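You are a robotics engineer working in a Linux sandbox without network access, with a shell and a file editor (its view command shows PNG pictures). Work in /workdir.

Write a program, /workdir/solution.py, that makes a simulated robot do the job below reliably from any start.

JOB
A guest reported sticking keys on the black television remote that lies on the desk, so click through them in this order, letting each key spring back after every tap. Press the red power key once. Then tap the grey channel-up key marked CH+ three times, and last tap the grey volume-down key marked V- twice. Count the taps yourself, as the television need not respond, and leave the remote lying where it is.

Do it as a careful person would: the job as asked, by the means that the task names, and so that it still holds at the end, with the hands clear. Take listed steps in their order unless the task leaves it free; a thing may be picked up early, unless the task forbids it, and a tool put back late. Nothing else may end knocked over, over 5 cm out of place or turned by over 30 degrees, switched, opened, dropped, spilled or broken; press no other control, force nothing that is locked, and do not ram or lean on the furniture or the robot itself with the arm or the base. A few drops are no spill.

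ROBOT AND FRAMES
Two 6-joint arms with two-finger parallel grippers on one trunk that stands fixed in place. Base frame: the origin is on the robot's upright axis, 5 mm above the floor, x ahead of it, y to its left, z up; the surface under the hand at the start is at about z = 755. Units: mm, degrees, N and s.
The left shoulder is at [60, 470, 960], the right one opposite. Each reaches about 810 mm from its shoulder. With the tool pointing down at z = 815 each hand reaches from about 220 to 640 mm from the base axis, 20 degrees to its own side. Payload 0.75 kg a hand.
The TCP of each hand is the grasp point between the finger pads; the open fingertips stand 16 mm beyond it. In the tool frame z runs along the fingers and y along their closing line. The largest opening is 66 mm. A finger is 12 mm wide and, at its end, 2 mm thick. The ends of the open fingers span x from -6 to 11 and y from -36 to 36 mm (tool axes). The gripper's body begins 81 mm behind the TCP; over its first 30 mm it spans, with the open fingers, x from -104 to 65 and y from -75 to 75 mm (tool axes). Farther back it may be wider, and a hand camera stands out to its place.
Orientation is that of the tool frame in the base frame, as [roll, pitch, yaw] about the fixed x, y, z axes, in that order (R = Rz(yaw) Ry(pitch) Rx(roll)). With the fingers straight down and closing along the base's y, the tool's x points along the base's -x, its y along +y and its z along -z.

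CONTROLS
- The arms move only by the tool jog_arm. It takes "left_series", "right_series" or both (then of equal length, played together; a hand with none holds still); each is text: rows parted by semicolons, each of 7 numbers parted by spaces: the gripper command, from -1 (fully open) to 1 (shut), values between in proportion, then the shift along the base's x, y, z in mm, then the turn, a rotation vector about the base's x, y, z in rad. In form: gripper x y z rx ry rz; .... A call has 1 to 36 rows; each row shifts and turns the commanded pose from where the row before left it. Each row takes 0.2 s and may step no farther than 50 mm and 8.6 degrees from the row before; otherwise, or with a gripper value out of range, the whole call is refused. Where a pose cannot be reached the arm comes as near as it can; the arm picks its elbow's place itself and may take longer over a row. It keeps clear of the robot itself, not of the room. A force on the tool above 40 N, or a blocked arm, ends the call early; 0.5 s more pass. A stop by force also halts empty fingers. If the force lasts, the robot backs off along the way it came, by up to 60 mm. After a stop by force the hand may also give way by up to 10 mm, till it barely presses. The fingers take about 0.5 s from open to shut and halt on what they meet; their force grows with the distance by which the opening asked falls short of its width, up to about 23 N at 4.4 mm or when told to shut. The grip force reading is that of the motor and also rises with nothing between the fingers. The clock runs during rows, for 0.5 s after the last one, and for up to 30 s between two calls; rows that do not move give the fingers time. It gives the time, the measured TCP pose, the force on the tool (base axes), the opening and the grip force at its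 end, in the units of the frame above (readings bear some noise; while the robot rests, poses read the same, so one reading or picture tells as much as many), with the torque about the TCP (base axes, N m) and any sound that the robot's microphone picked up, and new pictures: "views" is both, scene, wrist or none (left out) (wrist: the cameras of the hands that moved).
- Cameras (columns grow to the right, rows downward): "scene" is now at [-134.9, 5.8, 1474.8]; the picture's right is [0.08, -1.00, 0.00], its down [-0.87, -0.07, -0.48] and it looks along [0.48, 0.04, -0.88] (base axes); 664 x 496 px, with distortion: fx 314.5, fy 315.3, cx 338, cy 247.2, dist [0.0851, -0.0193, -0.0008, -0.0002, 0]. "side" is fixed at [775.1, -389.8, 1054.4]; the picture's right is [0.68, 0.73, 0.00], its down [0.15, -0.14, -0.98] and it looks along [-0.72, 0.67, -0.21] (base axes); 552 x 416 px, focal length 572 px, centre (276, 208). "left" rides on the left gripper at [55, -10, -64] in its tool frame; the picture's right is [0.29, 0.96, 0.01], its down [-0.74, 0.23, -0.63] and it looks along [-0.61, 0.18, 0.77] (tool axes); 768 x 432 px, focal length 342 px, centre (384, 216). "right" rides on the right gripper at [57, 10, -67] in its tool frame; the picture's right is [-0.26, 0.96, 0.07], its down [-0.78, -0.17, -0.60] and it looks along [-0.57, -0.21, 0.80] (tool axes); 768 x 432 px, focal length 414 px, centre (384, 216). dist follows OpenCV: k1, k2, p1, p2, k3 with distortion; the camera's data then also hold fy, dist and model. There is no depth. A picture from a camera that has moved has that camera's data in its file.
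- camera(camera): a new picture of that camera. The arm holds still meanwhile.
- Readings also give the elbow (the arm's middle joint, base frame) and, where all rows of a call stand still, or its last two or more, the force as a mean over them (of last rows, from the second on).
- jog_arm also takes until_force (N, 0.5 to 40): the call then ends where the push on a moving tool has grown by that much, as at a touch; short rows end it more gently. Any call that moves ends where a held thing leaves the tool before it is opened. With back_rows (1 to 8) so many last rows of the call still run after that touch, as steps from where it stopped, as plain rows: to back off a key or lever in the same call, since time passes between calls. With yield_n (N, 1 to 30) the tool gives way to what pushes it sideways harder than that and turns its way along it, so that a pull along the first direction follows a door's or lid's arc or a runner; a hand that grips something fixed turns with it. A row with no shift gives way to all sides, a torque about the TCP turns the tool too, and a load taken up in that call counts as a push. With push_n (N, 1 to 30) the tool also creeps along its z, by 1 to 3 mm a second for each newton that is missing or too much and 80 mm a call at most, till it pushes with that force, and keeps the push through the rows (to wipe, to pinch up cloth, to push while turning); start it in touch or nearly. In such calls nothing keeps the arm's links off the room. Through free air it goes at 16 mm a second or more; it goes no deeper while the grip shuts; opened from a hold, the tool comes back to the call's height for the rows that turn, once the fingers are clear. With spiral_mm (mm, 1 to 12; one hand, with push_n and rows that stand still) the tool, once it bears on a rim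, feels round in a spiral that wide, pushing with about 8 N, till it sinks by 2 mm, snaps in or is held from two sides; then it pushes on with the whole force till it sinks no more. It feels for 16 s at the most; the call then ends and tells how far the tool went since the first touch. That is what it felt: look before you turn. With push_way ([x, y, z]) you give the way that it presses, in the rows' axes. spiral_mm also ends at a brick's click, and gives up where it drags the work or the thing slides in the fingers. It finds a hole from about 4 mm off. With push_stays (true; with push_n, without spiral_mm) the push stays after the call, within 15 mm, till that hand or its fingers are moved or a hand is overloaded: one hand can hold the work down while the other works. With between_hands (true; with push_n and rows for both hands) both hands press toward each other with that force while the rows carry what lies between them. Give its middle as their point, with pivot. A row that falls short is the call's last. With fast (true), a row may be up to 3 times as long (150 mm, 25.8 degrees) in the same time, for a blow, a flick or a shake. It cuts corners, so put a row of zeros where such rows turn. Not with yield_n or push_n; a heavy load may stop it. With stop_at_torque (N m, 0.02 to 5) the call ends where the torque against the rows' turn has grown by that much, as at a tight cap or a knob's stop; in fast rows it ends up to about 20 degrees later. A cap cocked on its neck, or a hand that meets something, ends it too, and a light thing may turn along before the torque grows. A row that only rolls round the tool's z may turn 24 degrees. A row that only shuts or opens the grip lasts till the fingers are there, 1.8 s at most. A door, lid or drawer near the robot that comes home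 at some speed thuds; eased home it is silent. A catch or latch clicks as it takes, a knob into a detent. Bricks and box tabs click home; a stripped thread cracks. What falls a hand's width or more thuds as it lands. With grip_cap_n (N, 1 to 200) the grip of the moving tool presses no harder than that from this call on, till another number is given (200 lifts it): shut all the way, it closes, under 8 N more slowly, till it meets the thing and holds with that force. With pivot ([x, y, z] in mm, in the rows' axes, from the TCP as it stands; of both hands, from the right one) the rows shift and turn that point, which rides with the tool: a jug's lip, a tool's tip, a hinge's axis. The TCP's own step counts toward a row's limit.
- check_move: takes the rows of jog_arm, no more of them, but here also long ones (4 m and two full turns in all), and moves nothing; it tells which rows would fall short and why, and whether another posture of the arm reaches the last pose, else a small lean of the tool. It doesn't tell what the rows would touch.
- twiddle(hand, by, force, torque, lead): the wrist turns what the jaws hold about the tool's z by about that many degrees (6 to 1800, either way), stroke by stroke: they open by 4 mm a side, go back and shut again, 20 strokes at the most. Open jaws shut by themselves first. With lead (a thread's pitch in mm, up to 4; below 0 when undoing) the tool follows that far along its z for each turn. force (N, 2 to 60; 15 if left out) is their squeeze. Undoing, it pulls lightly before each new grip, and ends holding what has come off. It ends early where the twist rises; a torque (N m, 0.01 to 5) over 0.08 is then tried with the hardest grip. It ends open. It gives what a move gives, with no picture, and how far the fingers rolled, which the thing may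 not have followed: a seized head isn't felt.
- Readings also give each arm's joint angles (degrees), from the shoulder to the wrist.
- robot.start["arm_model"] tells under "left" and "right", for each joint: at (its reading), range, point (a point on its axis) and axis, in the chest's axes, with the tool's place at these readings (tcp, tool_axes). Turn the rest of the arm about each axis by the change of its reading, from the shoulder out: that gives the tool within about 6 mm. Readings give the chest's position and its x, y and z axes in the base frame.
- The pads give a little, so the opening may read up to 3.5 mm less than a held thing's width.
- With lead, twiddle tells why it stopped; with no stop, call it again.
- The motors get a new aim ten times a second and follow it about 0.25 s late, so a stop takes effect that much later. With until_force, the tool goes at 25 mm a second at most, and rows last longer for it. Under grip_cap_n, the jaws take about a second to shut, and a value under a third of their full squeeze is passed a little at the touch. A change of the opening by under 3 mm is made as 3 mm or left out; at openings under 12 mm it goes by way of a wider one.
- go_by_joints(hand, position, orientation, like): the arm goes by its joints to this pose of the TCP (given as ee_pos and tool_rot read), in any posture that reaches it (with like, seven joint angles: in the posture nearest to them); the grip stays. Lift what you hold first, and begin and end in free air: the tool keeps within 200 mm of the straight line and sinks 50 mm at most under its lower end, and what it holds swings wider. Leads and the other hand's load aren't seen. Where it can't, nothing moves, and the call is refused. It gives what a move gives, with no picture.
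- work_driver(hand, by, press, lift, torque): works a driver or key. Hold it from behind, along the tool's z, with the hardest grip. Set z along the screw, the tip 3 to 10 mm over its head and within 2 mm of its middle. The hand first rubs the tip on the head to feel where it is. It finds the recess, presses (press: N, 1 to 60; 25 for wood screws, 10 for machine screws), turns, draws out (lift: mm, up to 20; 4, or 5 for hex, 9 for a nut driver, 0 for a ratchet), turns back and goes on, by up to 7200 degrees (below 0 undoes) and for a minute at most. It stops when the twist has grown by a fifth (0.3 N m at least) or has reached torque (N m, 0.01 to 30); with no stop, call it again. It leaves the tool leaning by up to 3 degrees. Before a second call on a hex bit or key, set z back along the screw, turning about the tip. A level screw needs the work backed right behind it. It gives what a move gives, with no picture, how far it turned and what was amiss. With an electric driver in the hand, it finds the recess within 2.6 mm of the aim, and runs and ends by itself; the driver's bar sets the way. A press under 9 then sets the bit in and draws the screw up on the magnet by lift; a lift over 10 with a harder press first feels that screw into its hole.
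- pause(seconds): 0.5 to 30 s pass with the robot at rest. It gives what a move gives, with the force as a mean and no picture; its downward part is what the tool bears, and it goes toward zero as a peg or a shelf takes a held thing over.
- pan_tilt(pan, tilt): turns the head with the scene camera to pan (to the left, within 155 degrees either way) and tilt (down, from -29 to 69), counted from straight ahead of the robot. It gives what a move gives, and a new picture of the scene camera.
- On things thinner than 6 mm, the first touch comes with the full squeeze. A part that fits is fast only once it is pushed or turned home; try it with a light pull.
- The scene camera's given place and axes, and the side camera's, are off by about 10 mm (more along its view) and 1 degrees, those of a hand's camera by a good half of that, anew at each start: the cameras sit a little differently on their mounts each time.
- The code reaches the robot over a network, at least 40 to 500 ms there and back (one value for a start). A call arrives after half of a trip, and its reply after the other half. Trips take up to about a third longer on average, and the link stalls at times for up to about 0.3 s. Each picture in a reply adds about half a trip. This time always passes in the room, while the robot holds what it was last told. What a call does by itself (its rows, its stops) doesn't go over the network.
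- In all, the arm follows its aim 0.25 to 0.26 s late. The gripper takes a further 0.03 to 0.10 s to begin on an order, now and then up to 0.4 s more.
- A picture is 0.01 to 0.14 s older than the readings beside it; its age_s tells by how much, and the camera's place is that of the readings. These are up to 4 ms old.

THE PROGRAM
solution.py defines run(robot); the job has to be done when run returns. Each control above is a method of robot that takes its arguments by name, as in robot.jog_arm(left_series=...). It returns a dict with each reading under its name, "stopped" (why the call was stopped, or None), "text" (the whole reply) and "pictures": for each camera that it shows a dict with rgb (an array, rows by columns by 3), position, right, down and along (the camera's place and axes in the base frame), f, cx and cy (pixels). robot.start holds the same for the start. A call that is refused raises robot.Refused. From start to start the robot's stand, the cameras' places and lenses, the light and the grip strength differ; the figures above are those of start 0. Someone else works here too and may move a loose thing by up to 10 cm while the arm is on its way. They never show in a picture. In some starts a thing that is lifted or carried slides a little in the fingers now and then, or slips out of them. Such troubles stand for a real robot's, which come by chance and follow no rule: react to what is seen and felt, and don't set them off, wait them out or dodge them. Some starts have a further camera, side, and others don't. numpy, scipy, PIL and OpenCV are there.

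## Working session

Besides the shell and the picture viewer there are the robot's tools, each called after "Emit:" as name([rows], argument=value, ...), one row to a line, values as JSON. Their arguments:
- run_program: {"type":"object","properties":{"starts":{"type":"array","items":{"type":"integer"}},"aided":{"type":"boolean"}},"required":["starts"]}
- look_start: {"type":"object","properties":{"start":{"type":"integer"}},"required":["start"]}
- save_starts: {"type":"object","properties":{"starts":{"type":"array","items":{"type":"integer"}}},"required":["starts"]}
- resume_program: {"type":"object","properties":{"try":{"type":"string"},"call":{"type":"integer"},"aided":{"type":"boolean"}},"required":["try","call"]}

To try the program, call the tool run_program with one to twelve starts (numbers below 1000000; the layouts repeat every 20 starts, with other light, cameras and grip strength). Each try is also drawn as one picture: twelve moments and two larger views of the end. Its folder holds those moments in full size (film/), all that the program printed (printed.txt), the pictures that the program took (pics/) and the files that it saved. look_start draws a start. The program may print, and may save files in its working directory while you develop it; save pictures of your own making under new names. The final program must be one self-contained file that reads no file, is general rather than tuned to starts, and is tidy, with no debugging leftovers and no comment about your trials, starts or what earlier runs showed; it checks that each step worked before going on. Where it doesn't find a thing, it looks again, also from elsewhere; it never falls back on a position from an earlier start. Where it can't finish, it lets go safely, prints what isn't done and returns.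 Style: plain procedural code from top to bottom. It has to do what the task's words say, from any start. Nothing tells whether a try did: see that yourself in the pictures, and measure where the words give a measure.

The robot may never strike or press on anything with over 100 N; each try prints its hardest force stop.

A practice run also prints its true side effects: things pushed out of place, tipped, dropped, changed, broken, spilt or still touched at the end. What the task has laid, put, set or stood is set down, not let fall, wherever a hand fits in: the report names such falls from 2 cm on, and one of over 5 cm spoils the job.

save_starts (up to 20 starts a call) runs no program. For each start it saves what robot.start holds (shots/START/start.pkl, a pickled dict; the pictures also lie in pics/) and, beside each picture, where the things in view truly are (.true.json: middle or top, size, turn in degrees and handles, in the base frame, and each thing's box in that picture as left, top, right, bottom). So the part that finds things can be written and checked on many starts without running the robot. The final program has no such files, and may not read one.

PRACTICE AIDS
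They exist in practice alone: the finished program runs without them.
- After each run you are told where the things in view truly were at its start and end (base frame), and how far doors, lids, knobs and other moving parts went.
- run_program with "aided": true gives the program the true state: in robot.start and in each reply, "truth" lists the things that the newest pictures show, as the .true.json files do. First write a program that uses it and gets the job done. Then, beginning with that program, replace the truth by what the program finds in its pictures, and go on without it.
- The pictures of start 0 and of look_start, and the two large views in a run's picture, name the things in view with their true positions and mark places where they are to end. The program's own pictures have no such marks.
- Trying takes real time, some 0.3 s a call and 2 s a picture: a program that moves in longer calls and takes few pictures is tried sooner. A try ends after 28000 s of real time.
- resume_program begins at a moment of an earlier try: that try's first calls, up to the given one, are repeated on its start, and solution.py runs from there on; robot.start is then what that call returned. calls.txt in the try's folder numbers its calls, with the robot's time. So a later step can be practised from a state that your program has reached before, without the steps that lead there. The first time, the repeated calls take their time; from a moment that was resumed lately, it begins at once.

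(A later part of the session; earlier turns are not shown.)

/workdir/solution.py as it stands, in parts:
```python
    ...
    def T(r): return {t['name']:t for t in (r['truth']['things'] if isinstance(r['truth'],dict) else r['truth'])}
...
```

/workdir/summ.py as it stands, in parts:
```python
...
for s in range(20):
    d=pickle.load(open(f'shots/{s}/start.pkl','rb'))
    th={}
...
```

View /workdir/v.png

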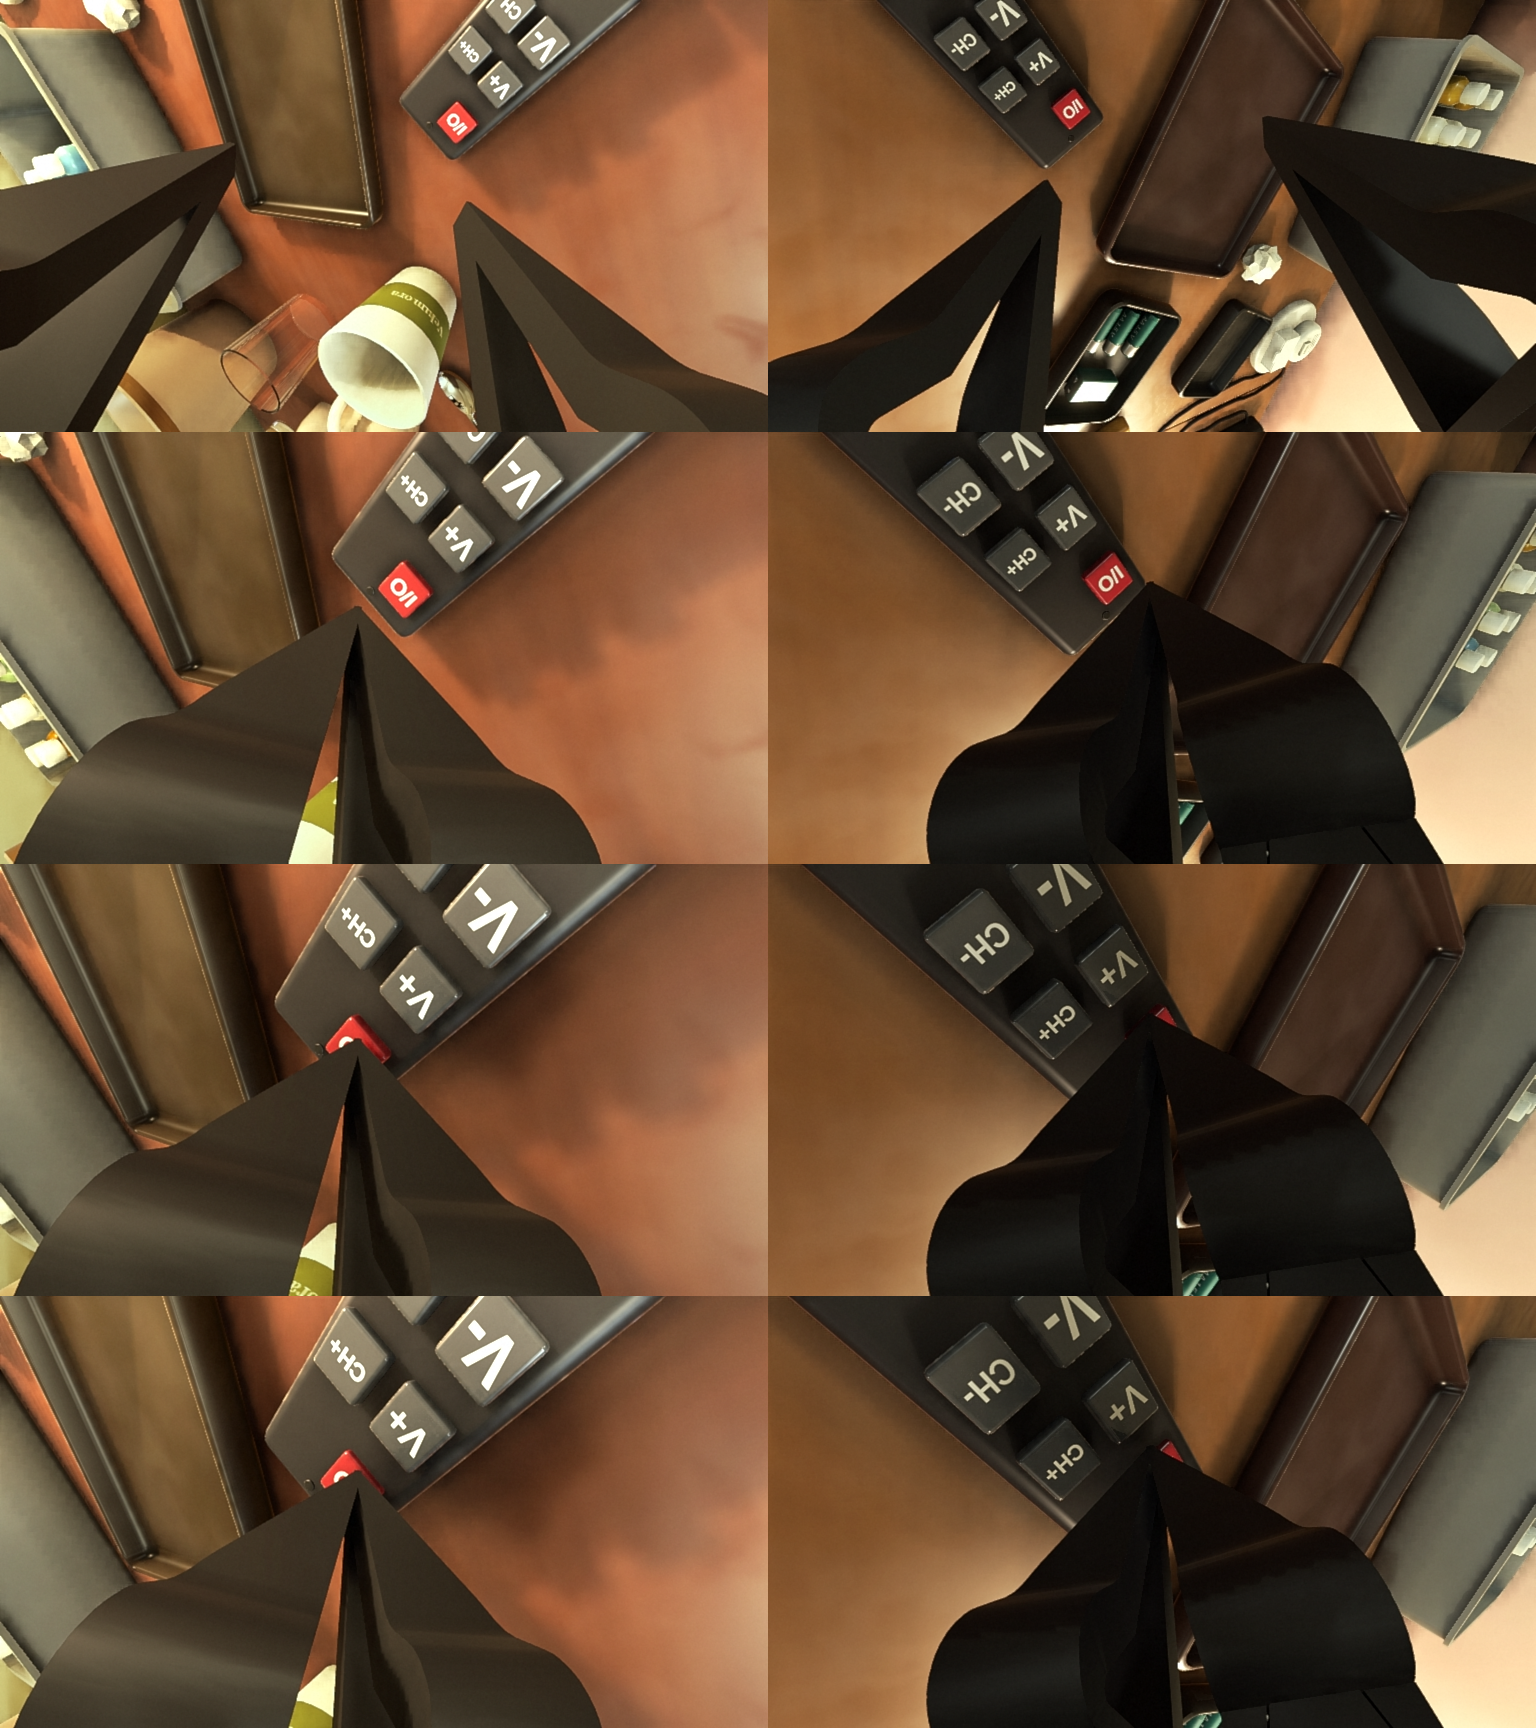

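```bash
cd /workdir; ls runs/003_start0/pics | grep -E "side|scene" ; python3 -c "
import cv2,glob,numpy as np
rows=[]
for s in (0,1,14):
  a=sorted(glob.glob(f'runs/003_start{s}/pics/*side.png'));b=sorted(glob.glob(f'runs/003_start{s}/pics/*scene.png'))
  sc=cv2.imread(b[-2])
  sc=cv2.resize(sc[50:330,140:512],(552,416),interpolation=cv2.INTER_CUBIC)
  rows.append(np.hstack([cv2.imread(a[0]),cv2.imread(a[-1]),sc]))
cv2.imwrite('v.png',np.vstack(rows))
"
```

```text
000_scene.json
000_scene.png
000_side.json
000_side.png
002_scene.json
002_scene.png
006_scene.json
006_scene.png
007_side.json
007_side.png
028_side.json
028_side.png
038_scene.json
038_scene.png
```

View /workdir/v.png

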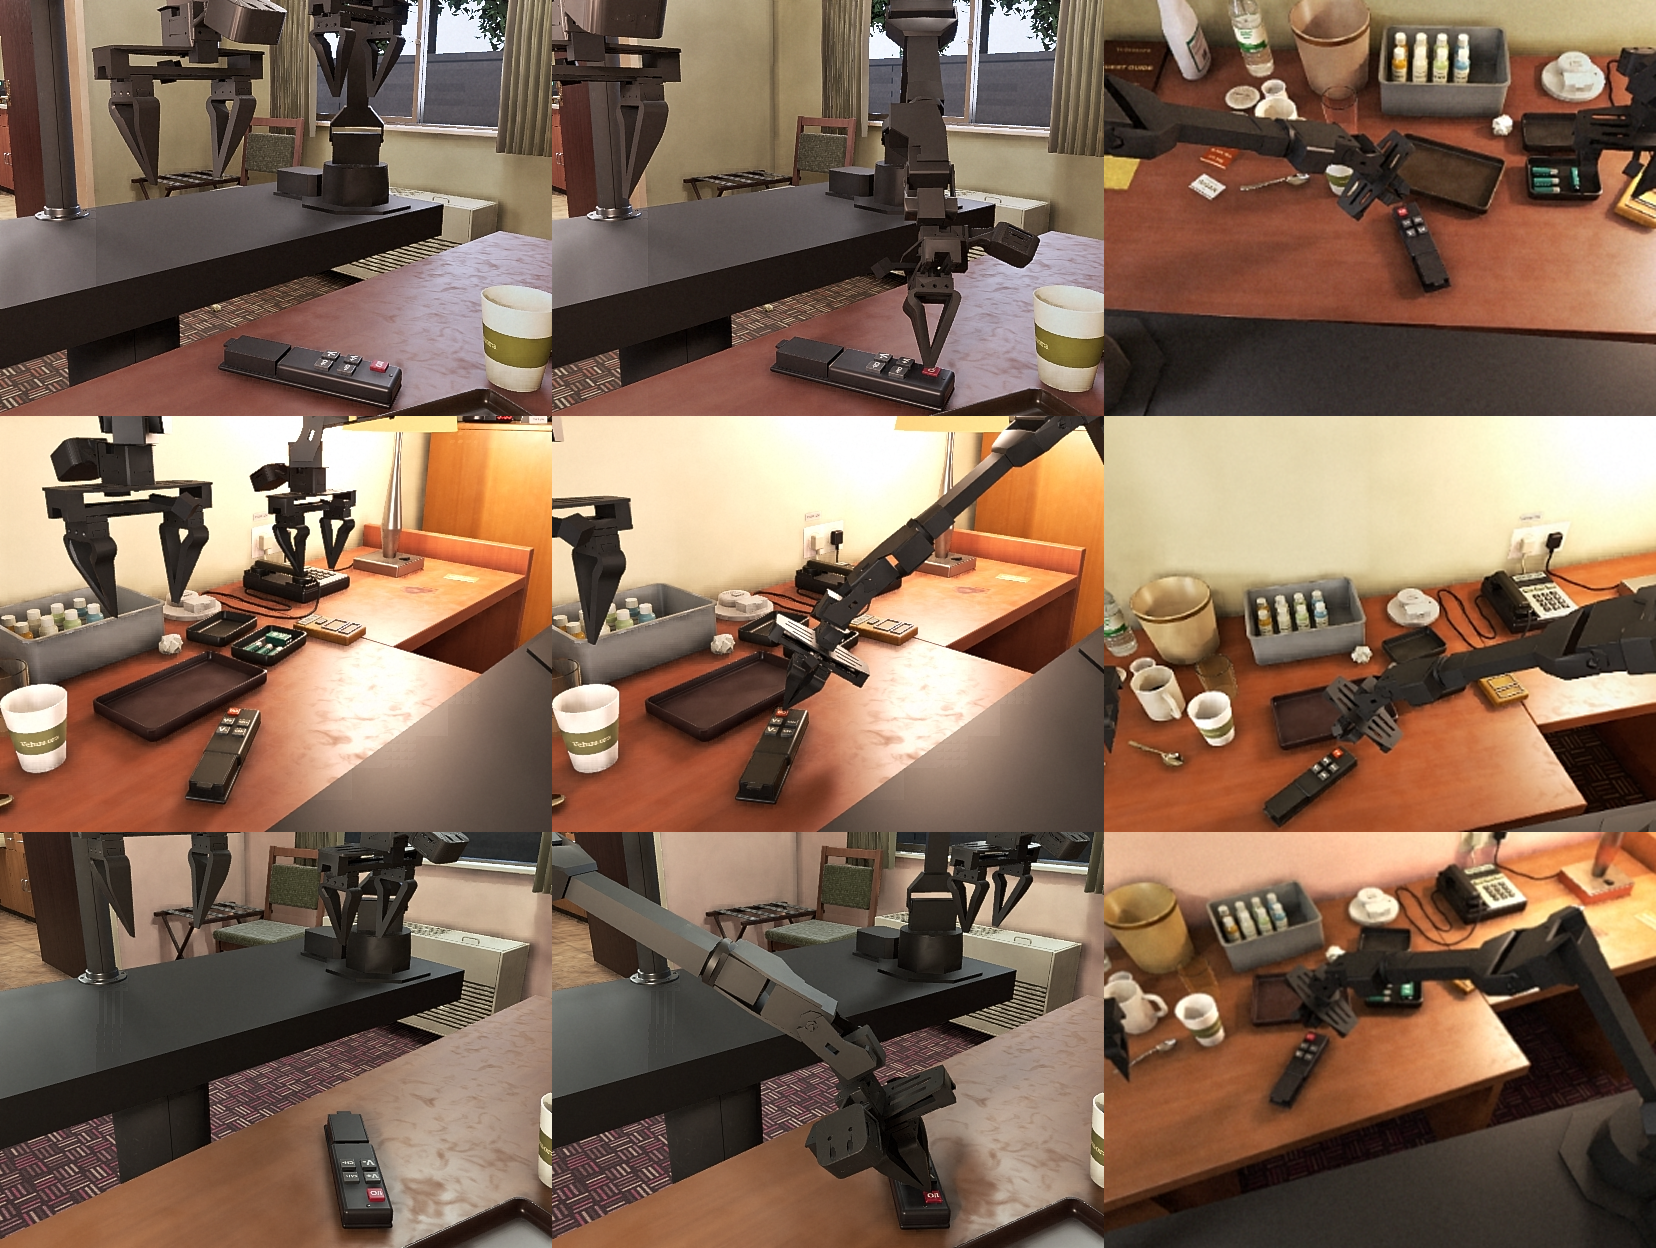

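```bash
cd /workdir; cat > dev1.py <<'E'
import pickle,cv2,numpy as np
from scipy.spatial.transform import Rotation as Rot
def camtool(r,H):
    p=r['pictures'][H]; R=Rot.from_euler('xyz',r[H+'_tool_rot'],degrees=True).as_matrix()
    C=np.array([p['right'],p['down'],p['along']])
    return C@R, R.T@(p['position']-np.array(r[H+'_ee_pos']))
def proj(p,Rc,c,X):
    q=(np.asarray(X,float)-c)@Rc.T; return q[...,:2]/q[...,2:]*p['f']+[p['cx'],p['cy']]
if __name__=='__main__':
  rows=[]
  for s,H in ((0,'left'),(1,'right'),(14,'right')):
    L=pickle.load(open(f'runs/003_start{s}/log.pkl','rb'))
    for i in (0,2,10,20,31): print(s,i,camtool(L[i][2],H)[1].round(2),Rot.from_matrix(camtool(L[i][2],H)[0]).as_rotvec(degrees=True).round(2))
    row=[]
    for i,sg in ((0,1),(0,-1),(1,1),(2,1)):
        r=L[i][2];p=r['pictures'][H];Rc,c=camtool(r,H);w=r[H+'_opening']/2
        P=proj(p,Rc,c,[[6,sg*w,16],[6,sg*(w+2),16],[-6,sg*(w+2),16],[-6,sg*w,16]])
        o=P.mean(0).astype(int)-50
        im=cv2.resize((255*(p['rgb'][o[1]:o[1]+100,o[0]:o[0]+100]/255)**.5).astype(np.uint8),None,fx=4,fy=4,interpolation=cv2.INTER_CUBIC)
        cv2.polylines(im,[((P-o)*4).astype(np.int32)],True,(0,255,0))
        row.append(im)
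    rows.append(np.hstack(row))
  cv2.imwrite('v.png',np.vstack(rows)[:,:,::-1])
E
python3 dev1.py
```

```text
0 0 [ 54.81  -8.29 -63.26] [ 33.6  25.3 -70. ]
0 2 [ 54.62  -8.18 -63.25] [ 33.55  25.26 -70.  ]
0 10 [ 54.79  -8.5  -63.25] [ 33.52  25.29 -70.06]
0 20 [ 54.88  -8.18 -63.64] [ 33.54  25.26 -70.02]
0 31 [ 54.65  -8.5  -63.32] [ 33.49  25.28 -70.03]
1 0 [ 47.07   9.68 -64.31] [ 19.26  32.55 -98.2 ]
1 2 [ 47.18  10.15 -64.2 ] [ 19.23  32.55 -98.24]
1 10 [ 47.28  10.05 -64.77] [ 19.19  32.53 -98.2 ]
1 20 [ 47.03   9.87 -64.61] [ 19.19  32.54 -98.26]
1 31 [ 46.96   9.86 -64.29] [ 19.28  32.54 -98.27]
14 0 [ 55.8   10.9  -67.28] [  31.07   36.53 -101.99]
14 2 [ 55.81  11.04 -67.25] [  31.08   36.54 -102.07]
14 10 [ 55.74  11.06 -67.25] [  31.09   36.55 -102.01]
14 20 [ 55.63  11.02 -67.36] [  31.11   36.62 -102.04]
14 31 [ 55.55  11.04 -67.54] [  31.1    36.58 -101.98]
```

View /workdir/v.png

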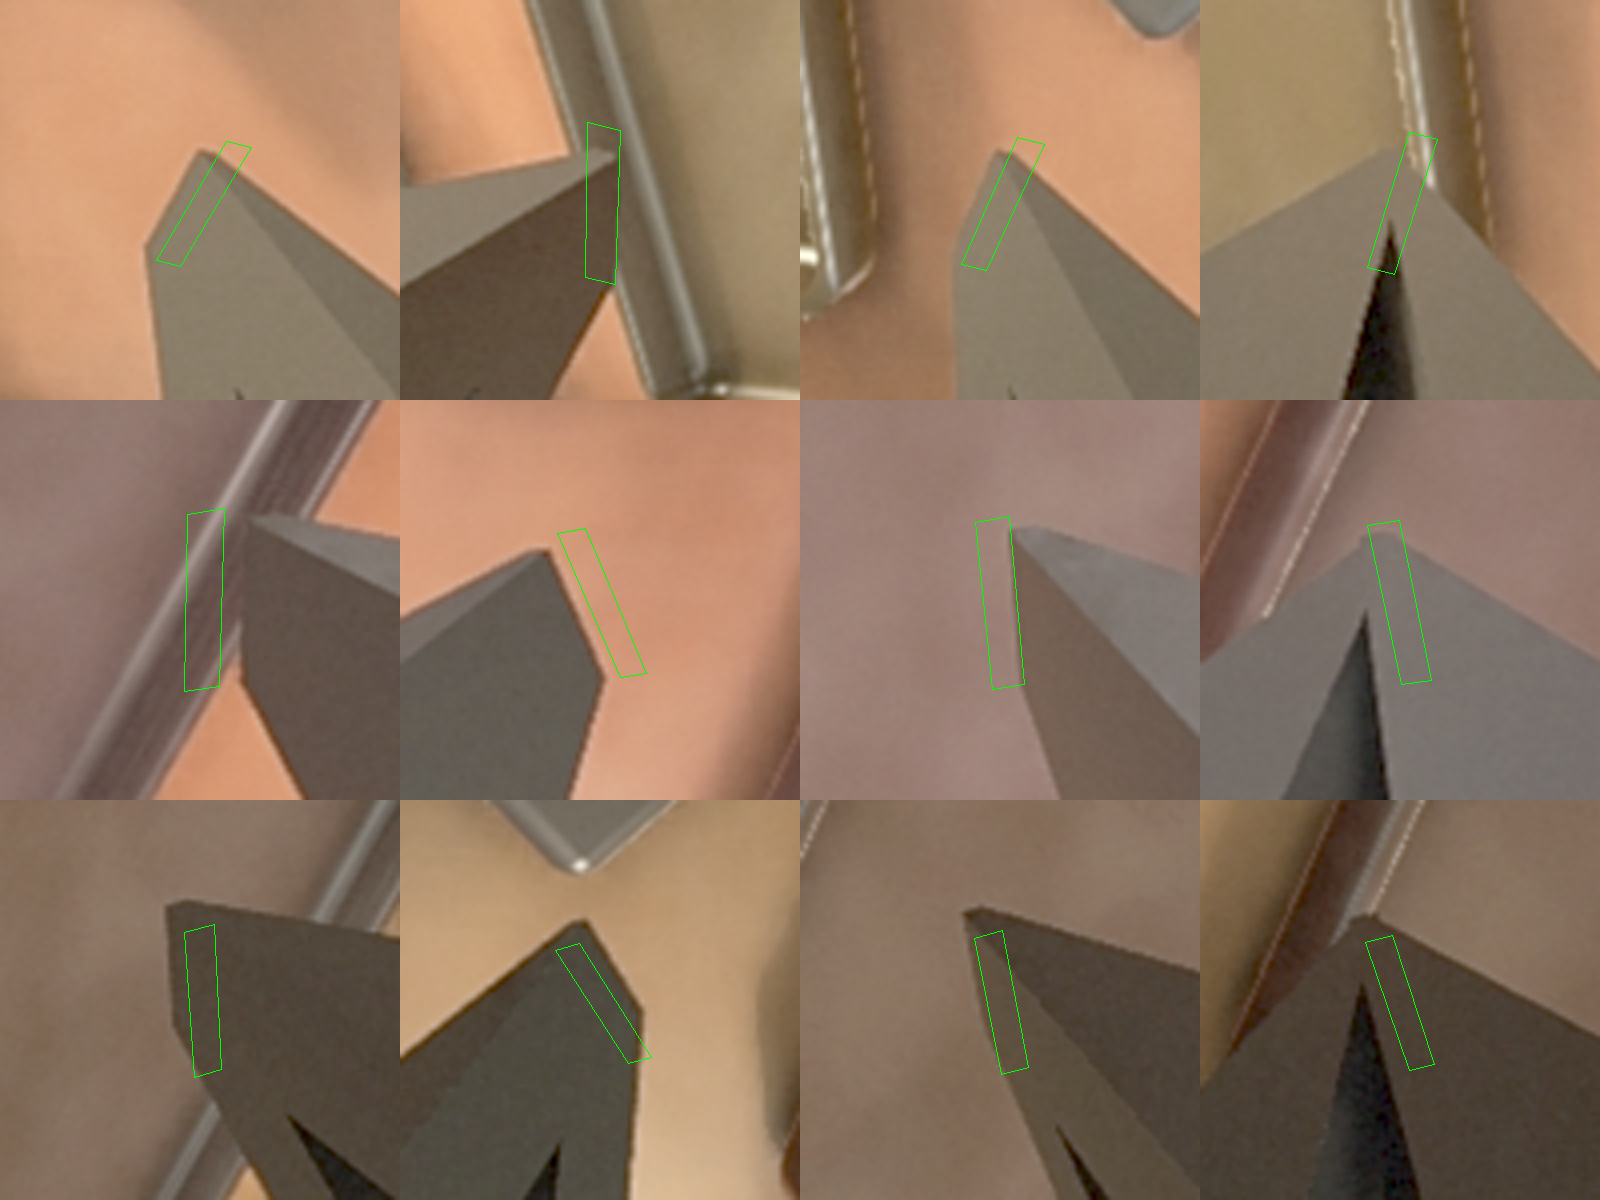

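```bash
cd /workdir; cat > dev2.py <<'E'
import pickle,cv2,numpy as np
from dev1 import *
from scipy.optimize import minimize
from scipy.ndimage import map_coordinates
D=[]
for s in range(20):
    r=pickle.load(open(f'shots/{s}/start.pkl','rb'))
    for H in ('left','right'):
        p=r['pictures'][H];Rc,c=camtool(r,H)
        g=np.log(cv2.GaussianBlur(p['rgb'][...,0].astype(np.float32),(0,0),.7)+25)
        G=[]
        for sg in (2.5,1.0):
            b=cv2.GaussianBlur(g,(0,0),sg); gy,gx=np.gradient(b); m=np.hypot(gx,gy)+.15/sg
            G.append((gx/m,gy/m))
        D.append((p,Rc,c,r[H+'_opening']/2,G))
def edges(m,w):
    xa,xc,ya,yc,kx,kc,ky=m;E=[];L=32
    for s in (1,-1):
        e=[[(xa+kx*L,s*(w+ya+ky*L),16-L),(xa,s*(w+ya),16)],[(xa,s*(w+yc),16),(xc,s*(w+yc),16)],[(xc,s*(w+yc),16),(xc-kc*L,s*(w+yc),16-L)]]
        E+= [x[::s] for x in e]
    return np.array(E)
def score(d,m,T,lev):
    p,Rc,c,w,G=d
    P=proj(p,Rc,c,edges(m,w)[None]+(T@Rc)[:,None,None])
    v=P[:,:,1]-P[:,:,0]; t=np.linspace(.08,.92,14)
    Q=P[:,:,0,None]+v[:,:,None]*t[:,None]; v/=np.linalg.norm(v,axis=-1,keepdims=True)
    gx,gy=[map_coordinates(g,[Q[...,1],Q[...,0]],order=1) for g in G[lev]]
    return (-gx*v[...,1,None]+gy*v[...,0,None]).mean((1,2))
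p,Rc,c,w,G=D[0]
for px in [(455,226),(470,420),(468,202)]:
    ray=np.array([(px[0]-384)/p['f'],(px[1]-216)/p['f'],1])@Rc; print(c+ray*(33-c[1])/ray[1])
m=np.array([5,-5,1.2,0,.25,.25,.35])
grid=np.stack(np.meshgrid(np.arange(-7,7.1,1),np.arange(-7,7.1,1),np.arange(-14,14.1,2)),-1).reshape(-1,3)
for it in range(4):
    Ts=[]
    for d in D:
        T=grid[score(d,m,grid,0).argmax()]
        T=minimize(lambda T:-score(d,m,T[None],min(it,1))[0],T,method='Nelder-Mead',options=dict(initial_simplex=T+np.r_[np.zeros((1,3)),np.eye(3)*.6],xatol=.02,fatol=1e-3)).x
        Ts.append(T)
    Ts=np.array(Ts)
    def f(x):
        x=x.copy();x[4]=x[5]
        return -np.mean([score(d,x,T[None],min(it,1))[0] for d,T in zip(D,Ts)])
    o=minimize(f,m,method='Nelder-Mead',options=dict(initial_simplex=m+np.r_[np.zeros((1,7)),np.diag([.5,.5,.5,.5,.04,.04,.04])],maxfev=400));m=o.x;m[4]=m[5]
    print(m.round(3),o.fun,Ts.mean(0),Ts.std(0))
print(np.c_[Ts,[score(d,m,T[None],1)[0] for d,T in zip(D,Ts)]].round(2))
ims=[]
for d,T in list(zip(D,Ts))[:12]:
    im=d[0]['rgb'].copy()
    for a,b in proj(d[0],d[1],d[2],edges(m,d[3])+T@d[1]): cv2.line(im,tuple((a*16).astype(int)),tuple((b*16).astype(int)),(0,255,0),1,cv2.LINE_AA,4)
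    ims.append(im[80:400,100:700])
cv2.imwrite('v.png',np.vstack([np.hstack(ims[i*3:i*3+3]) for i in range(4)])[:,:,::-1])
E
time python3 dev2.py
```

```text
[-6.8321547 33.        18.7592377]
[-18.33304894  33.         -33.38748466]
[ 2.74479773 33.         19.22301402]
[ 5.05  -4.265  1.397 -0.185  0.229  0.229  0.371] -0.49118921282279404 [ 1.06835079 -2.20733579 -4.83569933] [3.75540143 2.74596306 6.26444035]
[ 5.173 -4.343  1.225 -0.202  0.219  0.219  0.388] -0.4016936425689305 [ 1.31082898 -2.18431755 -5.69114628] [3.44470619 2.72757662 6.24543751]
[ 5.197 -4.343  1.211 -0.205  0.218  0.218  0.389] -0.4013295072560304 [ 1.36536378 -2.19494433 -5.89239634] [3.38018187 2.74990848 5.8416166 ]
[ 5.195 -4.335  1.176 -0.207  0.218  0.218  0.391] -0.4015830131054168 [ 1.35901687 -2.18756225 -5.92400951] [3.38374673 2.73367368 5.87334988]
[[-1.290e+00 -3.900e-01  1.150e+00  4.200e-01]
 [ 1.170e+00 -5.200e+00 -1.023e+01  3.300e-01]
 [ 3.160e+00 -2.750e+00  3.790e+00  4.700e-01]
 [-1.000e-02  1.460e+00 -9.780e+00  3.700e-01]
 [ 1.950e+00 -6.250e+00  1.162e+01  4.400e-01]
 [ 2.480e+00 -5.990e+00 -1.645e+01  2.500e-01]
 [ 5.000e+00  3.000e-01 -5.840e+00  3.700e-01]
 [-3.930e+00 -1.520e+00 -3.720e+00  3.800e-01]
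 [ 1.030e+00 -3.440e+00  1.540e+00  4.900e-01]
 [ 6.600e-01  1.030e+00 -9.870e+00  4.000e-01]
 [ 5.420e+00 -2.710e+00 -1.390e+01  3.600e-01]
 [-1.930e+00  1.540e+00 -1.035e+01  4.700e-01]
 [-1.600e+00  4.680e+00 -7.110e+00  5.000e-01]
 [-6.300e+00 -4.690e+00 -2.870e+00  4.500e-01]
 [ 5.360e+00  3.450e+00 -2.920e+00  5.100e-01]
 [ 8.100e-01 -1.570e+00  3.730e+00  2.600e-01]
 [-1.080e+00 -3.470e+00 -1.265e+01  4.100e-01]
 [ 3.800e-01 -6.770e+00 -4.100e+00  4.100e-01]
 [ 6.700e+00 -1.750e+00 -3.760e+00  3.000e-01]
 [-6.100e+00 -3.770e+00 -1.005e+01  4.400e-01]
 [ 4.400e+00  2.290e+00 -4.670e+00  5.200e-01]
 [-2.940e+00 -6.540e+00 -1.145e+01  2.900e-01]
 [ 4.020e+00 -5.240e+00 -9.830e+00  4.600e-01]
 [-1.700e+00 -2.740e+00 -9.670e+00  4.300e-01]
 [ 3.100e+00 -2.580e+00 -8.440e+00  4.300e-01]
 [ 1.510e+00 -3.740e+00 -1.402e+01  3.100e-01]
 [ 5.170e+00 -2.910e+00 -3.750e+00  3.700e-01]
 [-2.250e+00 -3.880e+00 -9.390e+00  3.200e-01]
 [ 7.260e+00 -2.900e+00 -3.010e+00  4.500e-01]
 [ 2.190e+00 -1.290e+00 -6.840e+00  4.000e-01]
 [ 2.610e+00  4.300e-01 -8.780e+00  4.500e-01]
 [-1.700e-01 -3.720e+00  6.700e-01  3.300e-01]
 [ 5.180e+00 -2.000e+00  6.500e-01  4.200e-01]
 [-3.320e+00 -3.520e+00 -1.460e+00  4.200e-01]
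 [ 3.860e+00 -4.980e+00 -9.330e+00  4.000e-01]
 [ 2.020e+00 -1.750e+00 -1.206e+01  3.000e-01]
 [ 6.180e+00 -4.670e+00 -3.600e+00  4.500e-01]
 [ 5.220e+00 -1.330e+00 -8.220e+00  3.700e-01]
 [ 9.100e-01  7.700e-01  1.300e+00  4.500e-01]
 [-7.800e-01  6.200e-01 -1.329e+01  4.800e-01]]
real	0m8.087s
user	0m7.633s
sys	0m0.620s
```

View /workdir/v.png

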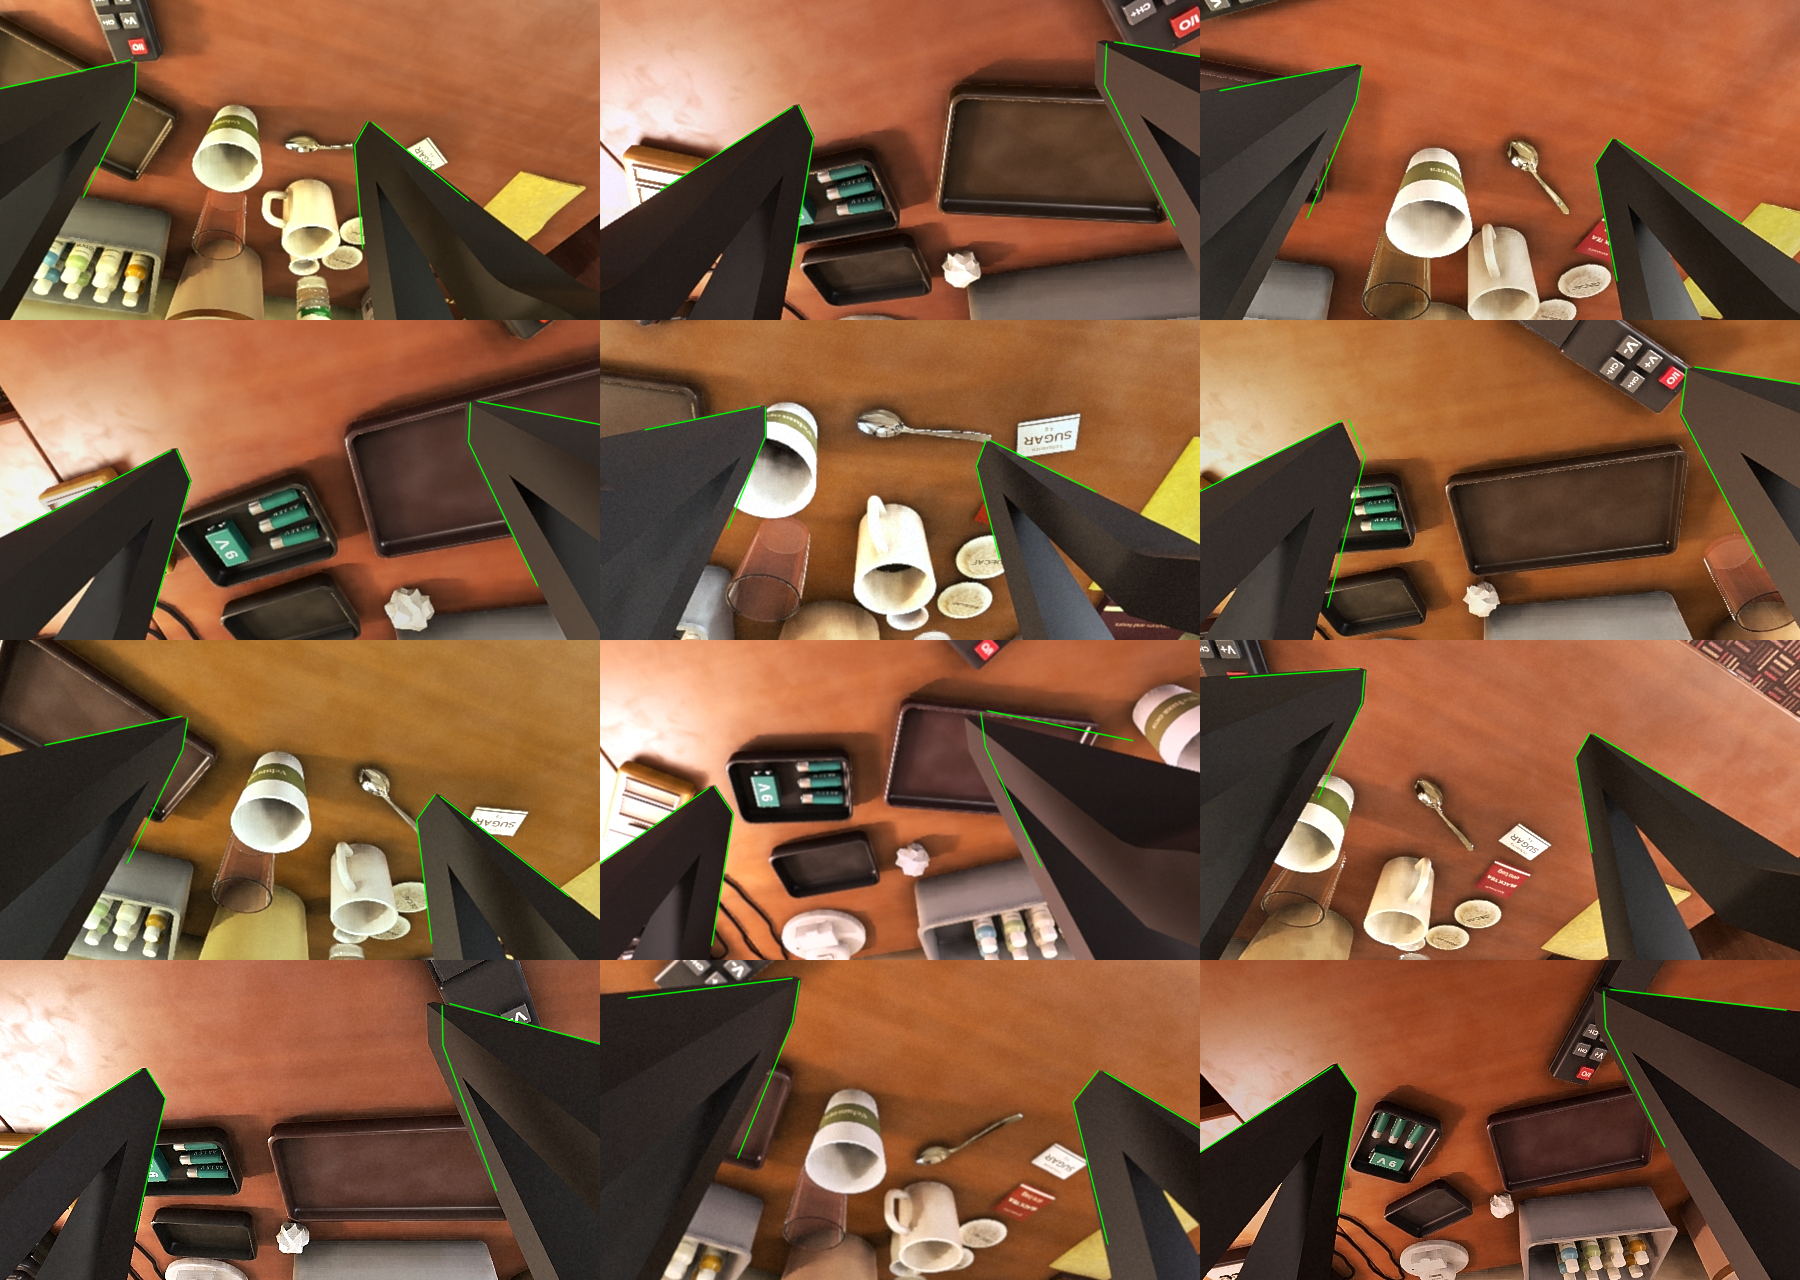

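```bash
cd /workdir; python3 - <<'E'
s=open('dev2.py').read()
s=s.replace("xa,xc,ya,yc,kx,kc,ky=m","xa,xc,ya,yc,kx,kc,ky,ki=m").replace("(xc-kc*L,s*(w+yc),16-L)","(xc-kc*L,s*(w+yc+ki*L),16-L)")
s=s.replace("[5,-5,1.2,0,.25,.25,.35]","[5,-5,1.2,0,.15,.15,.39,.06]").replace("x=x.copy();x[4]=x[5]","x=x.copy()").replace(";m[4]=m[5]","").replace("np.zeros((1,7))","np.zeros((1,8))").replace(".04,.04,.04]",".04,.04,.04,.04]").replace("maxfev=400","maxfev=700").replace("for it in range(4)","np.set_printoptions(suppress=True)\nfor it in range(10)")
open('dev2.py','w').write(s)
E
time python3 dev2.py
```

```text
[-6.8321547 33.        18.7592377]
[-18.33304894  33.         -33.38748466]
[ 2.74479773 33.         19.22301402]
[ 3.746 -5.11   1.516  0.217  0.24   0.415  0.339  0.129] -0.4723047635778192 [ 1.66952058 -3.21842081 -4.83593376] [3.44284599 2.7957904  6.48733489]
[ 3.951 -5.707  1.37   0.319  0.229  0.398  0.357  0.124] -0.4093331938006977 [ 1.52402645 -3.24508055 -5.33197677] [3.60932696 2.69110891 6.28698683]
[ 3.957 -5.866  1.406  0.37   0.227  0.384  0.361  0.115] -0.41364114722118794 [ 1.5126134  -3.25249365 -5.30945437] [3.68886028 2.71282879 6.41060805]
[ 3.924 -5.946  1.587  0.398  0.229  0.379  0.355  0.111] -0.415125631105221 [ 1.52574672 -3.27247931 -4.99039388] [3.73785383 2.64969326 6.22401994]
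[ 3.996 -5.973  1.403  0.414  0.22   0.37   0.38   0.105] -0.41821564426878977 [ 1.45456309 -3.35369337 -4.70327289] [3.73967492 2.66301885 5.94144345]
[ 4.015 -6.006  1.365  0.422  0.218  0.369  0.385  0.104] -0.41915706241399475 [ 1.4596682  -3.35862548 -4.711551  ] [3.73575837 2.67349288 5.92529382]
[ 4.021 -5.996  1.321  0.425  0.217  0.369  0.39   0.104] -0.42183004973567345 [ 1.38050393 -3.46597306 -4.67427139] [3.78517726 2.79508214 5.99900624]
[ 4.03  -6.     1.294  0.427  0.215  0.368  0.394  0.103] -0.42204529378297373 [ 1.37503879 -3.46129116 -4.67472177] [3.78943858 2.79099769 6.0097628 ]
[ 4.024 -5.997  1.325  0.429  0.215  0.367  0.395  0.103] -0.4238013672568666 [ 1.36535493 -3.49115986 -4.68087034] [3.80240162 2.82691583 6.01918665]
[ 4.027 -5.996  1.313  0.429  0.214  0.367  0.4    0.102] -0.4239610054028479 [ 1.36389317 -3.48376905 -4.68842771] [3.80420272 2.82600192 6.02259111]
[[ -0.95  -1.85   3.09   0.46]
 [  2.06  -6.04 -14.2    0.34]
 [  3.71  -3.94   4.85   0.47]
 [  1.23   0.23 -14.4    0.37]
 [  2.28  -7.55  13.4    0.49]
 [ -2.94  -7.66  -4.59   0.24]
 [  5.66  -0.85  -4.71   0.41]
 [ -6.63  -2.47   2.36   0.39]
 [  1.52  -4.82   2.75   0.55]
 [  0.71   0.1  -10.64   0.42]
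 [  6.22  -3.88 -13.31   0.44]
 [ -2.43   0.27  -9.81   0.47]
 [ -1.29   3.32  -5.94   0.53]
 [ -7.09  -6.01  -1.09   0.45]
 [  5.86   2.33  -1.57   0.54]
 [  1.36  -2.69   2.45   0.3 ]
 [  0.21  -4.79 -10.14   0.4 ]
 [ -0.83  -8.31  -1.22   0.45]
 [  6.31  -2.92  -5.2    0.26]
 [ -6.54  -5.14  -9.58   0.43]
 [  5.08   0.96  -3.9    0.57]
 [ -3.22  -9.05  -5.19   0.3 ]
 [  4.49  -6.6   -8.95   0.49]
 [ -1.99  -4.07  -8.51   0.44]
 [  3.58  -3.58  -6.6    0.44]
 [  0.97  -5.44 -11.48   0.36]
 [  5.6   -4.29  -2.52   0.4 ]
 [ -2.58  -5.28  -8.23   0.34]
 [  7.88  -4.21  -1.93   0.52]
 [  1.41  -2.98  -4.03   0.43]
 [  3.02  -0.93  -7.79   0.47]
 [ -0.81  -4.36   3.28   0.38]
 [  5.79  -3.34   1.94   0.46]
 [ -1.79  -4.25  -6.69   0.42]
 [  4.67  -6.27  -8.36   0.42]
 [  1.65  -3.16 -10.52   0.29]
 [  6.84  -6.15  -2.64   0.49]
 [  5.14  -2.6   -7.3    0.39]
 [  1.56  -0.44   2.32   0.47]
 [ -1.16  -0.65 -12.91   0.48]]
real	0m24.675s
user	0m23.849s
sys	0m1.020s
```

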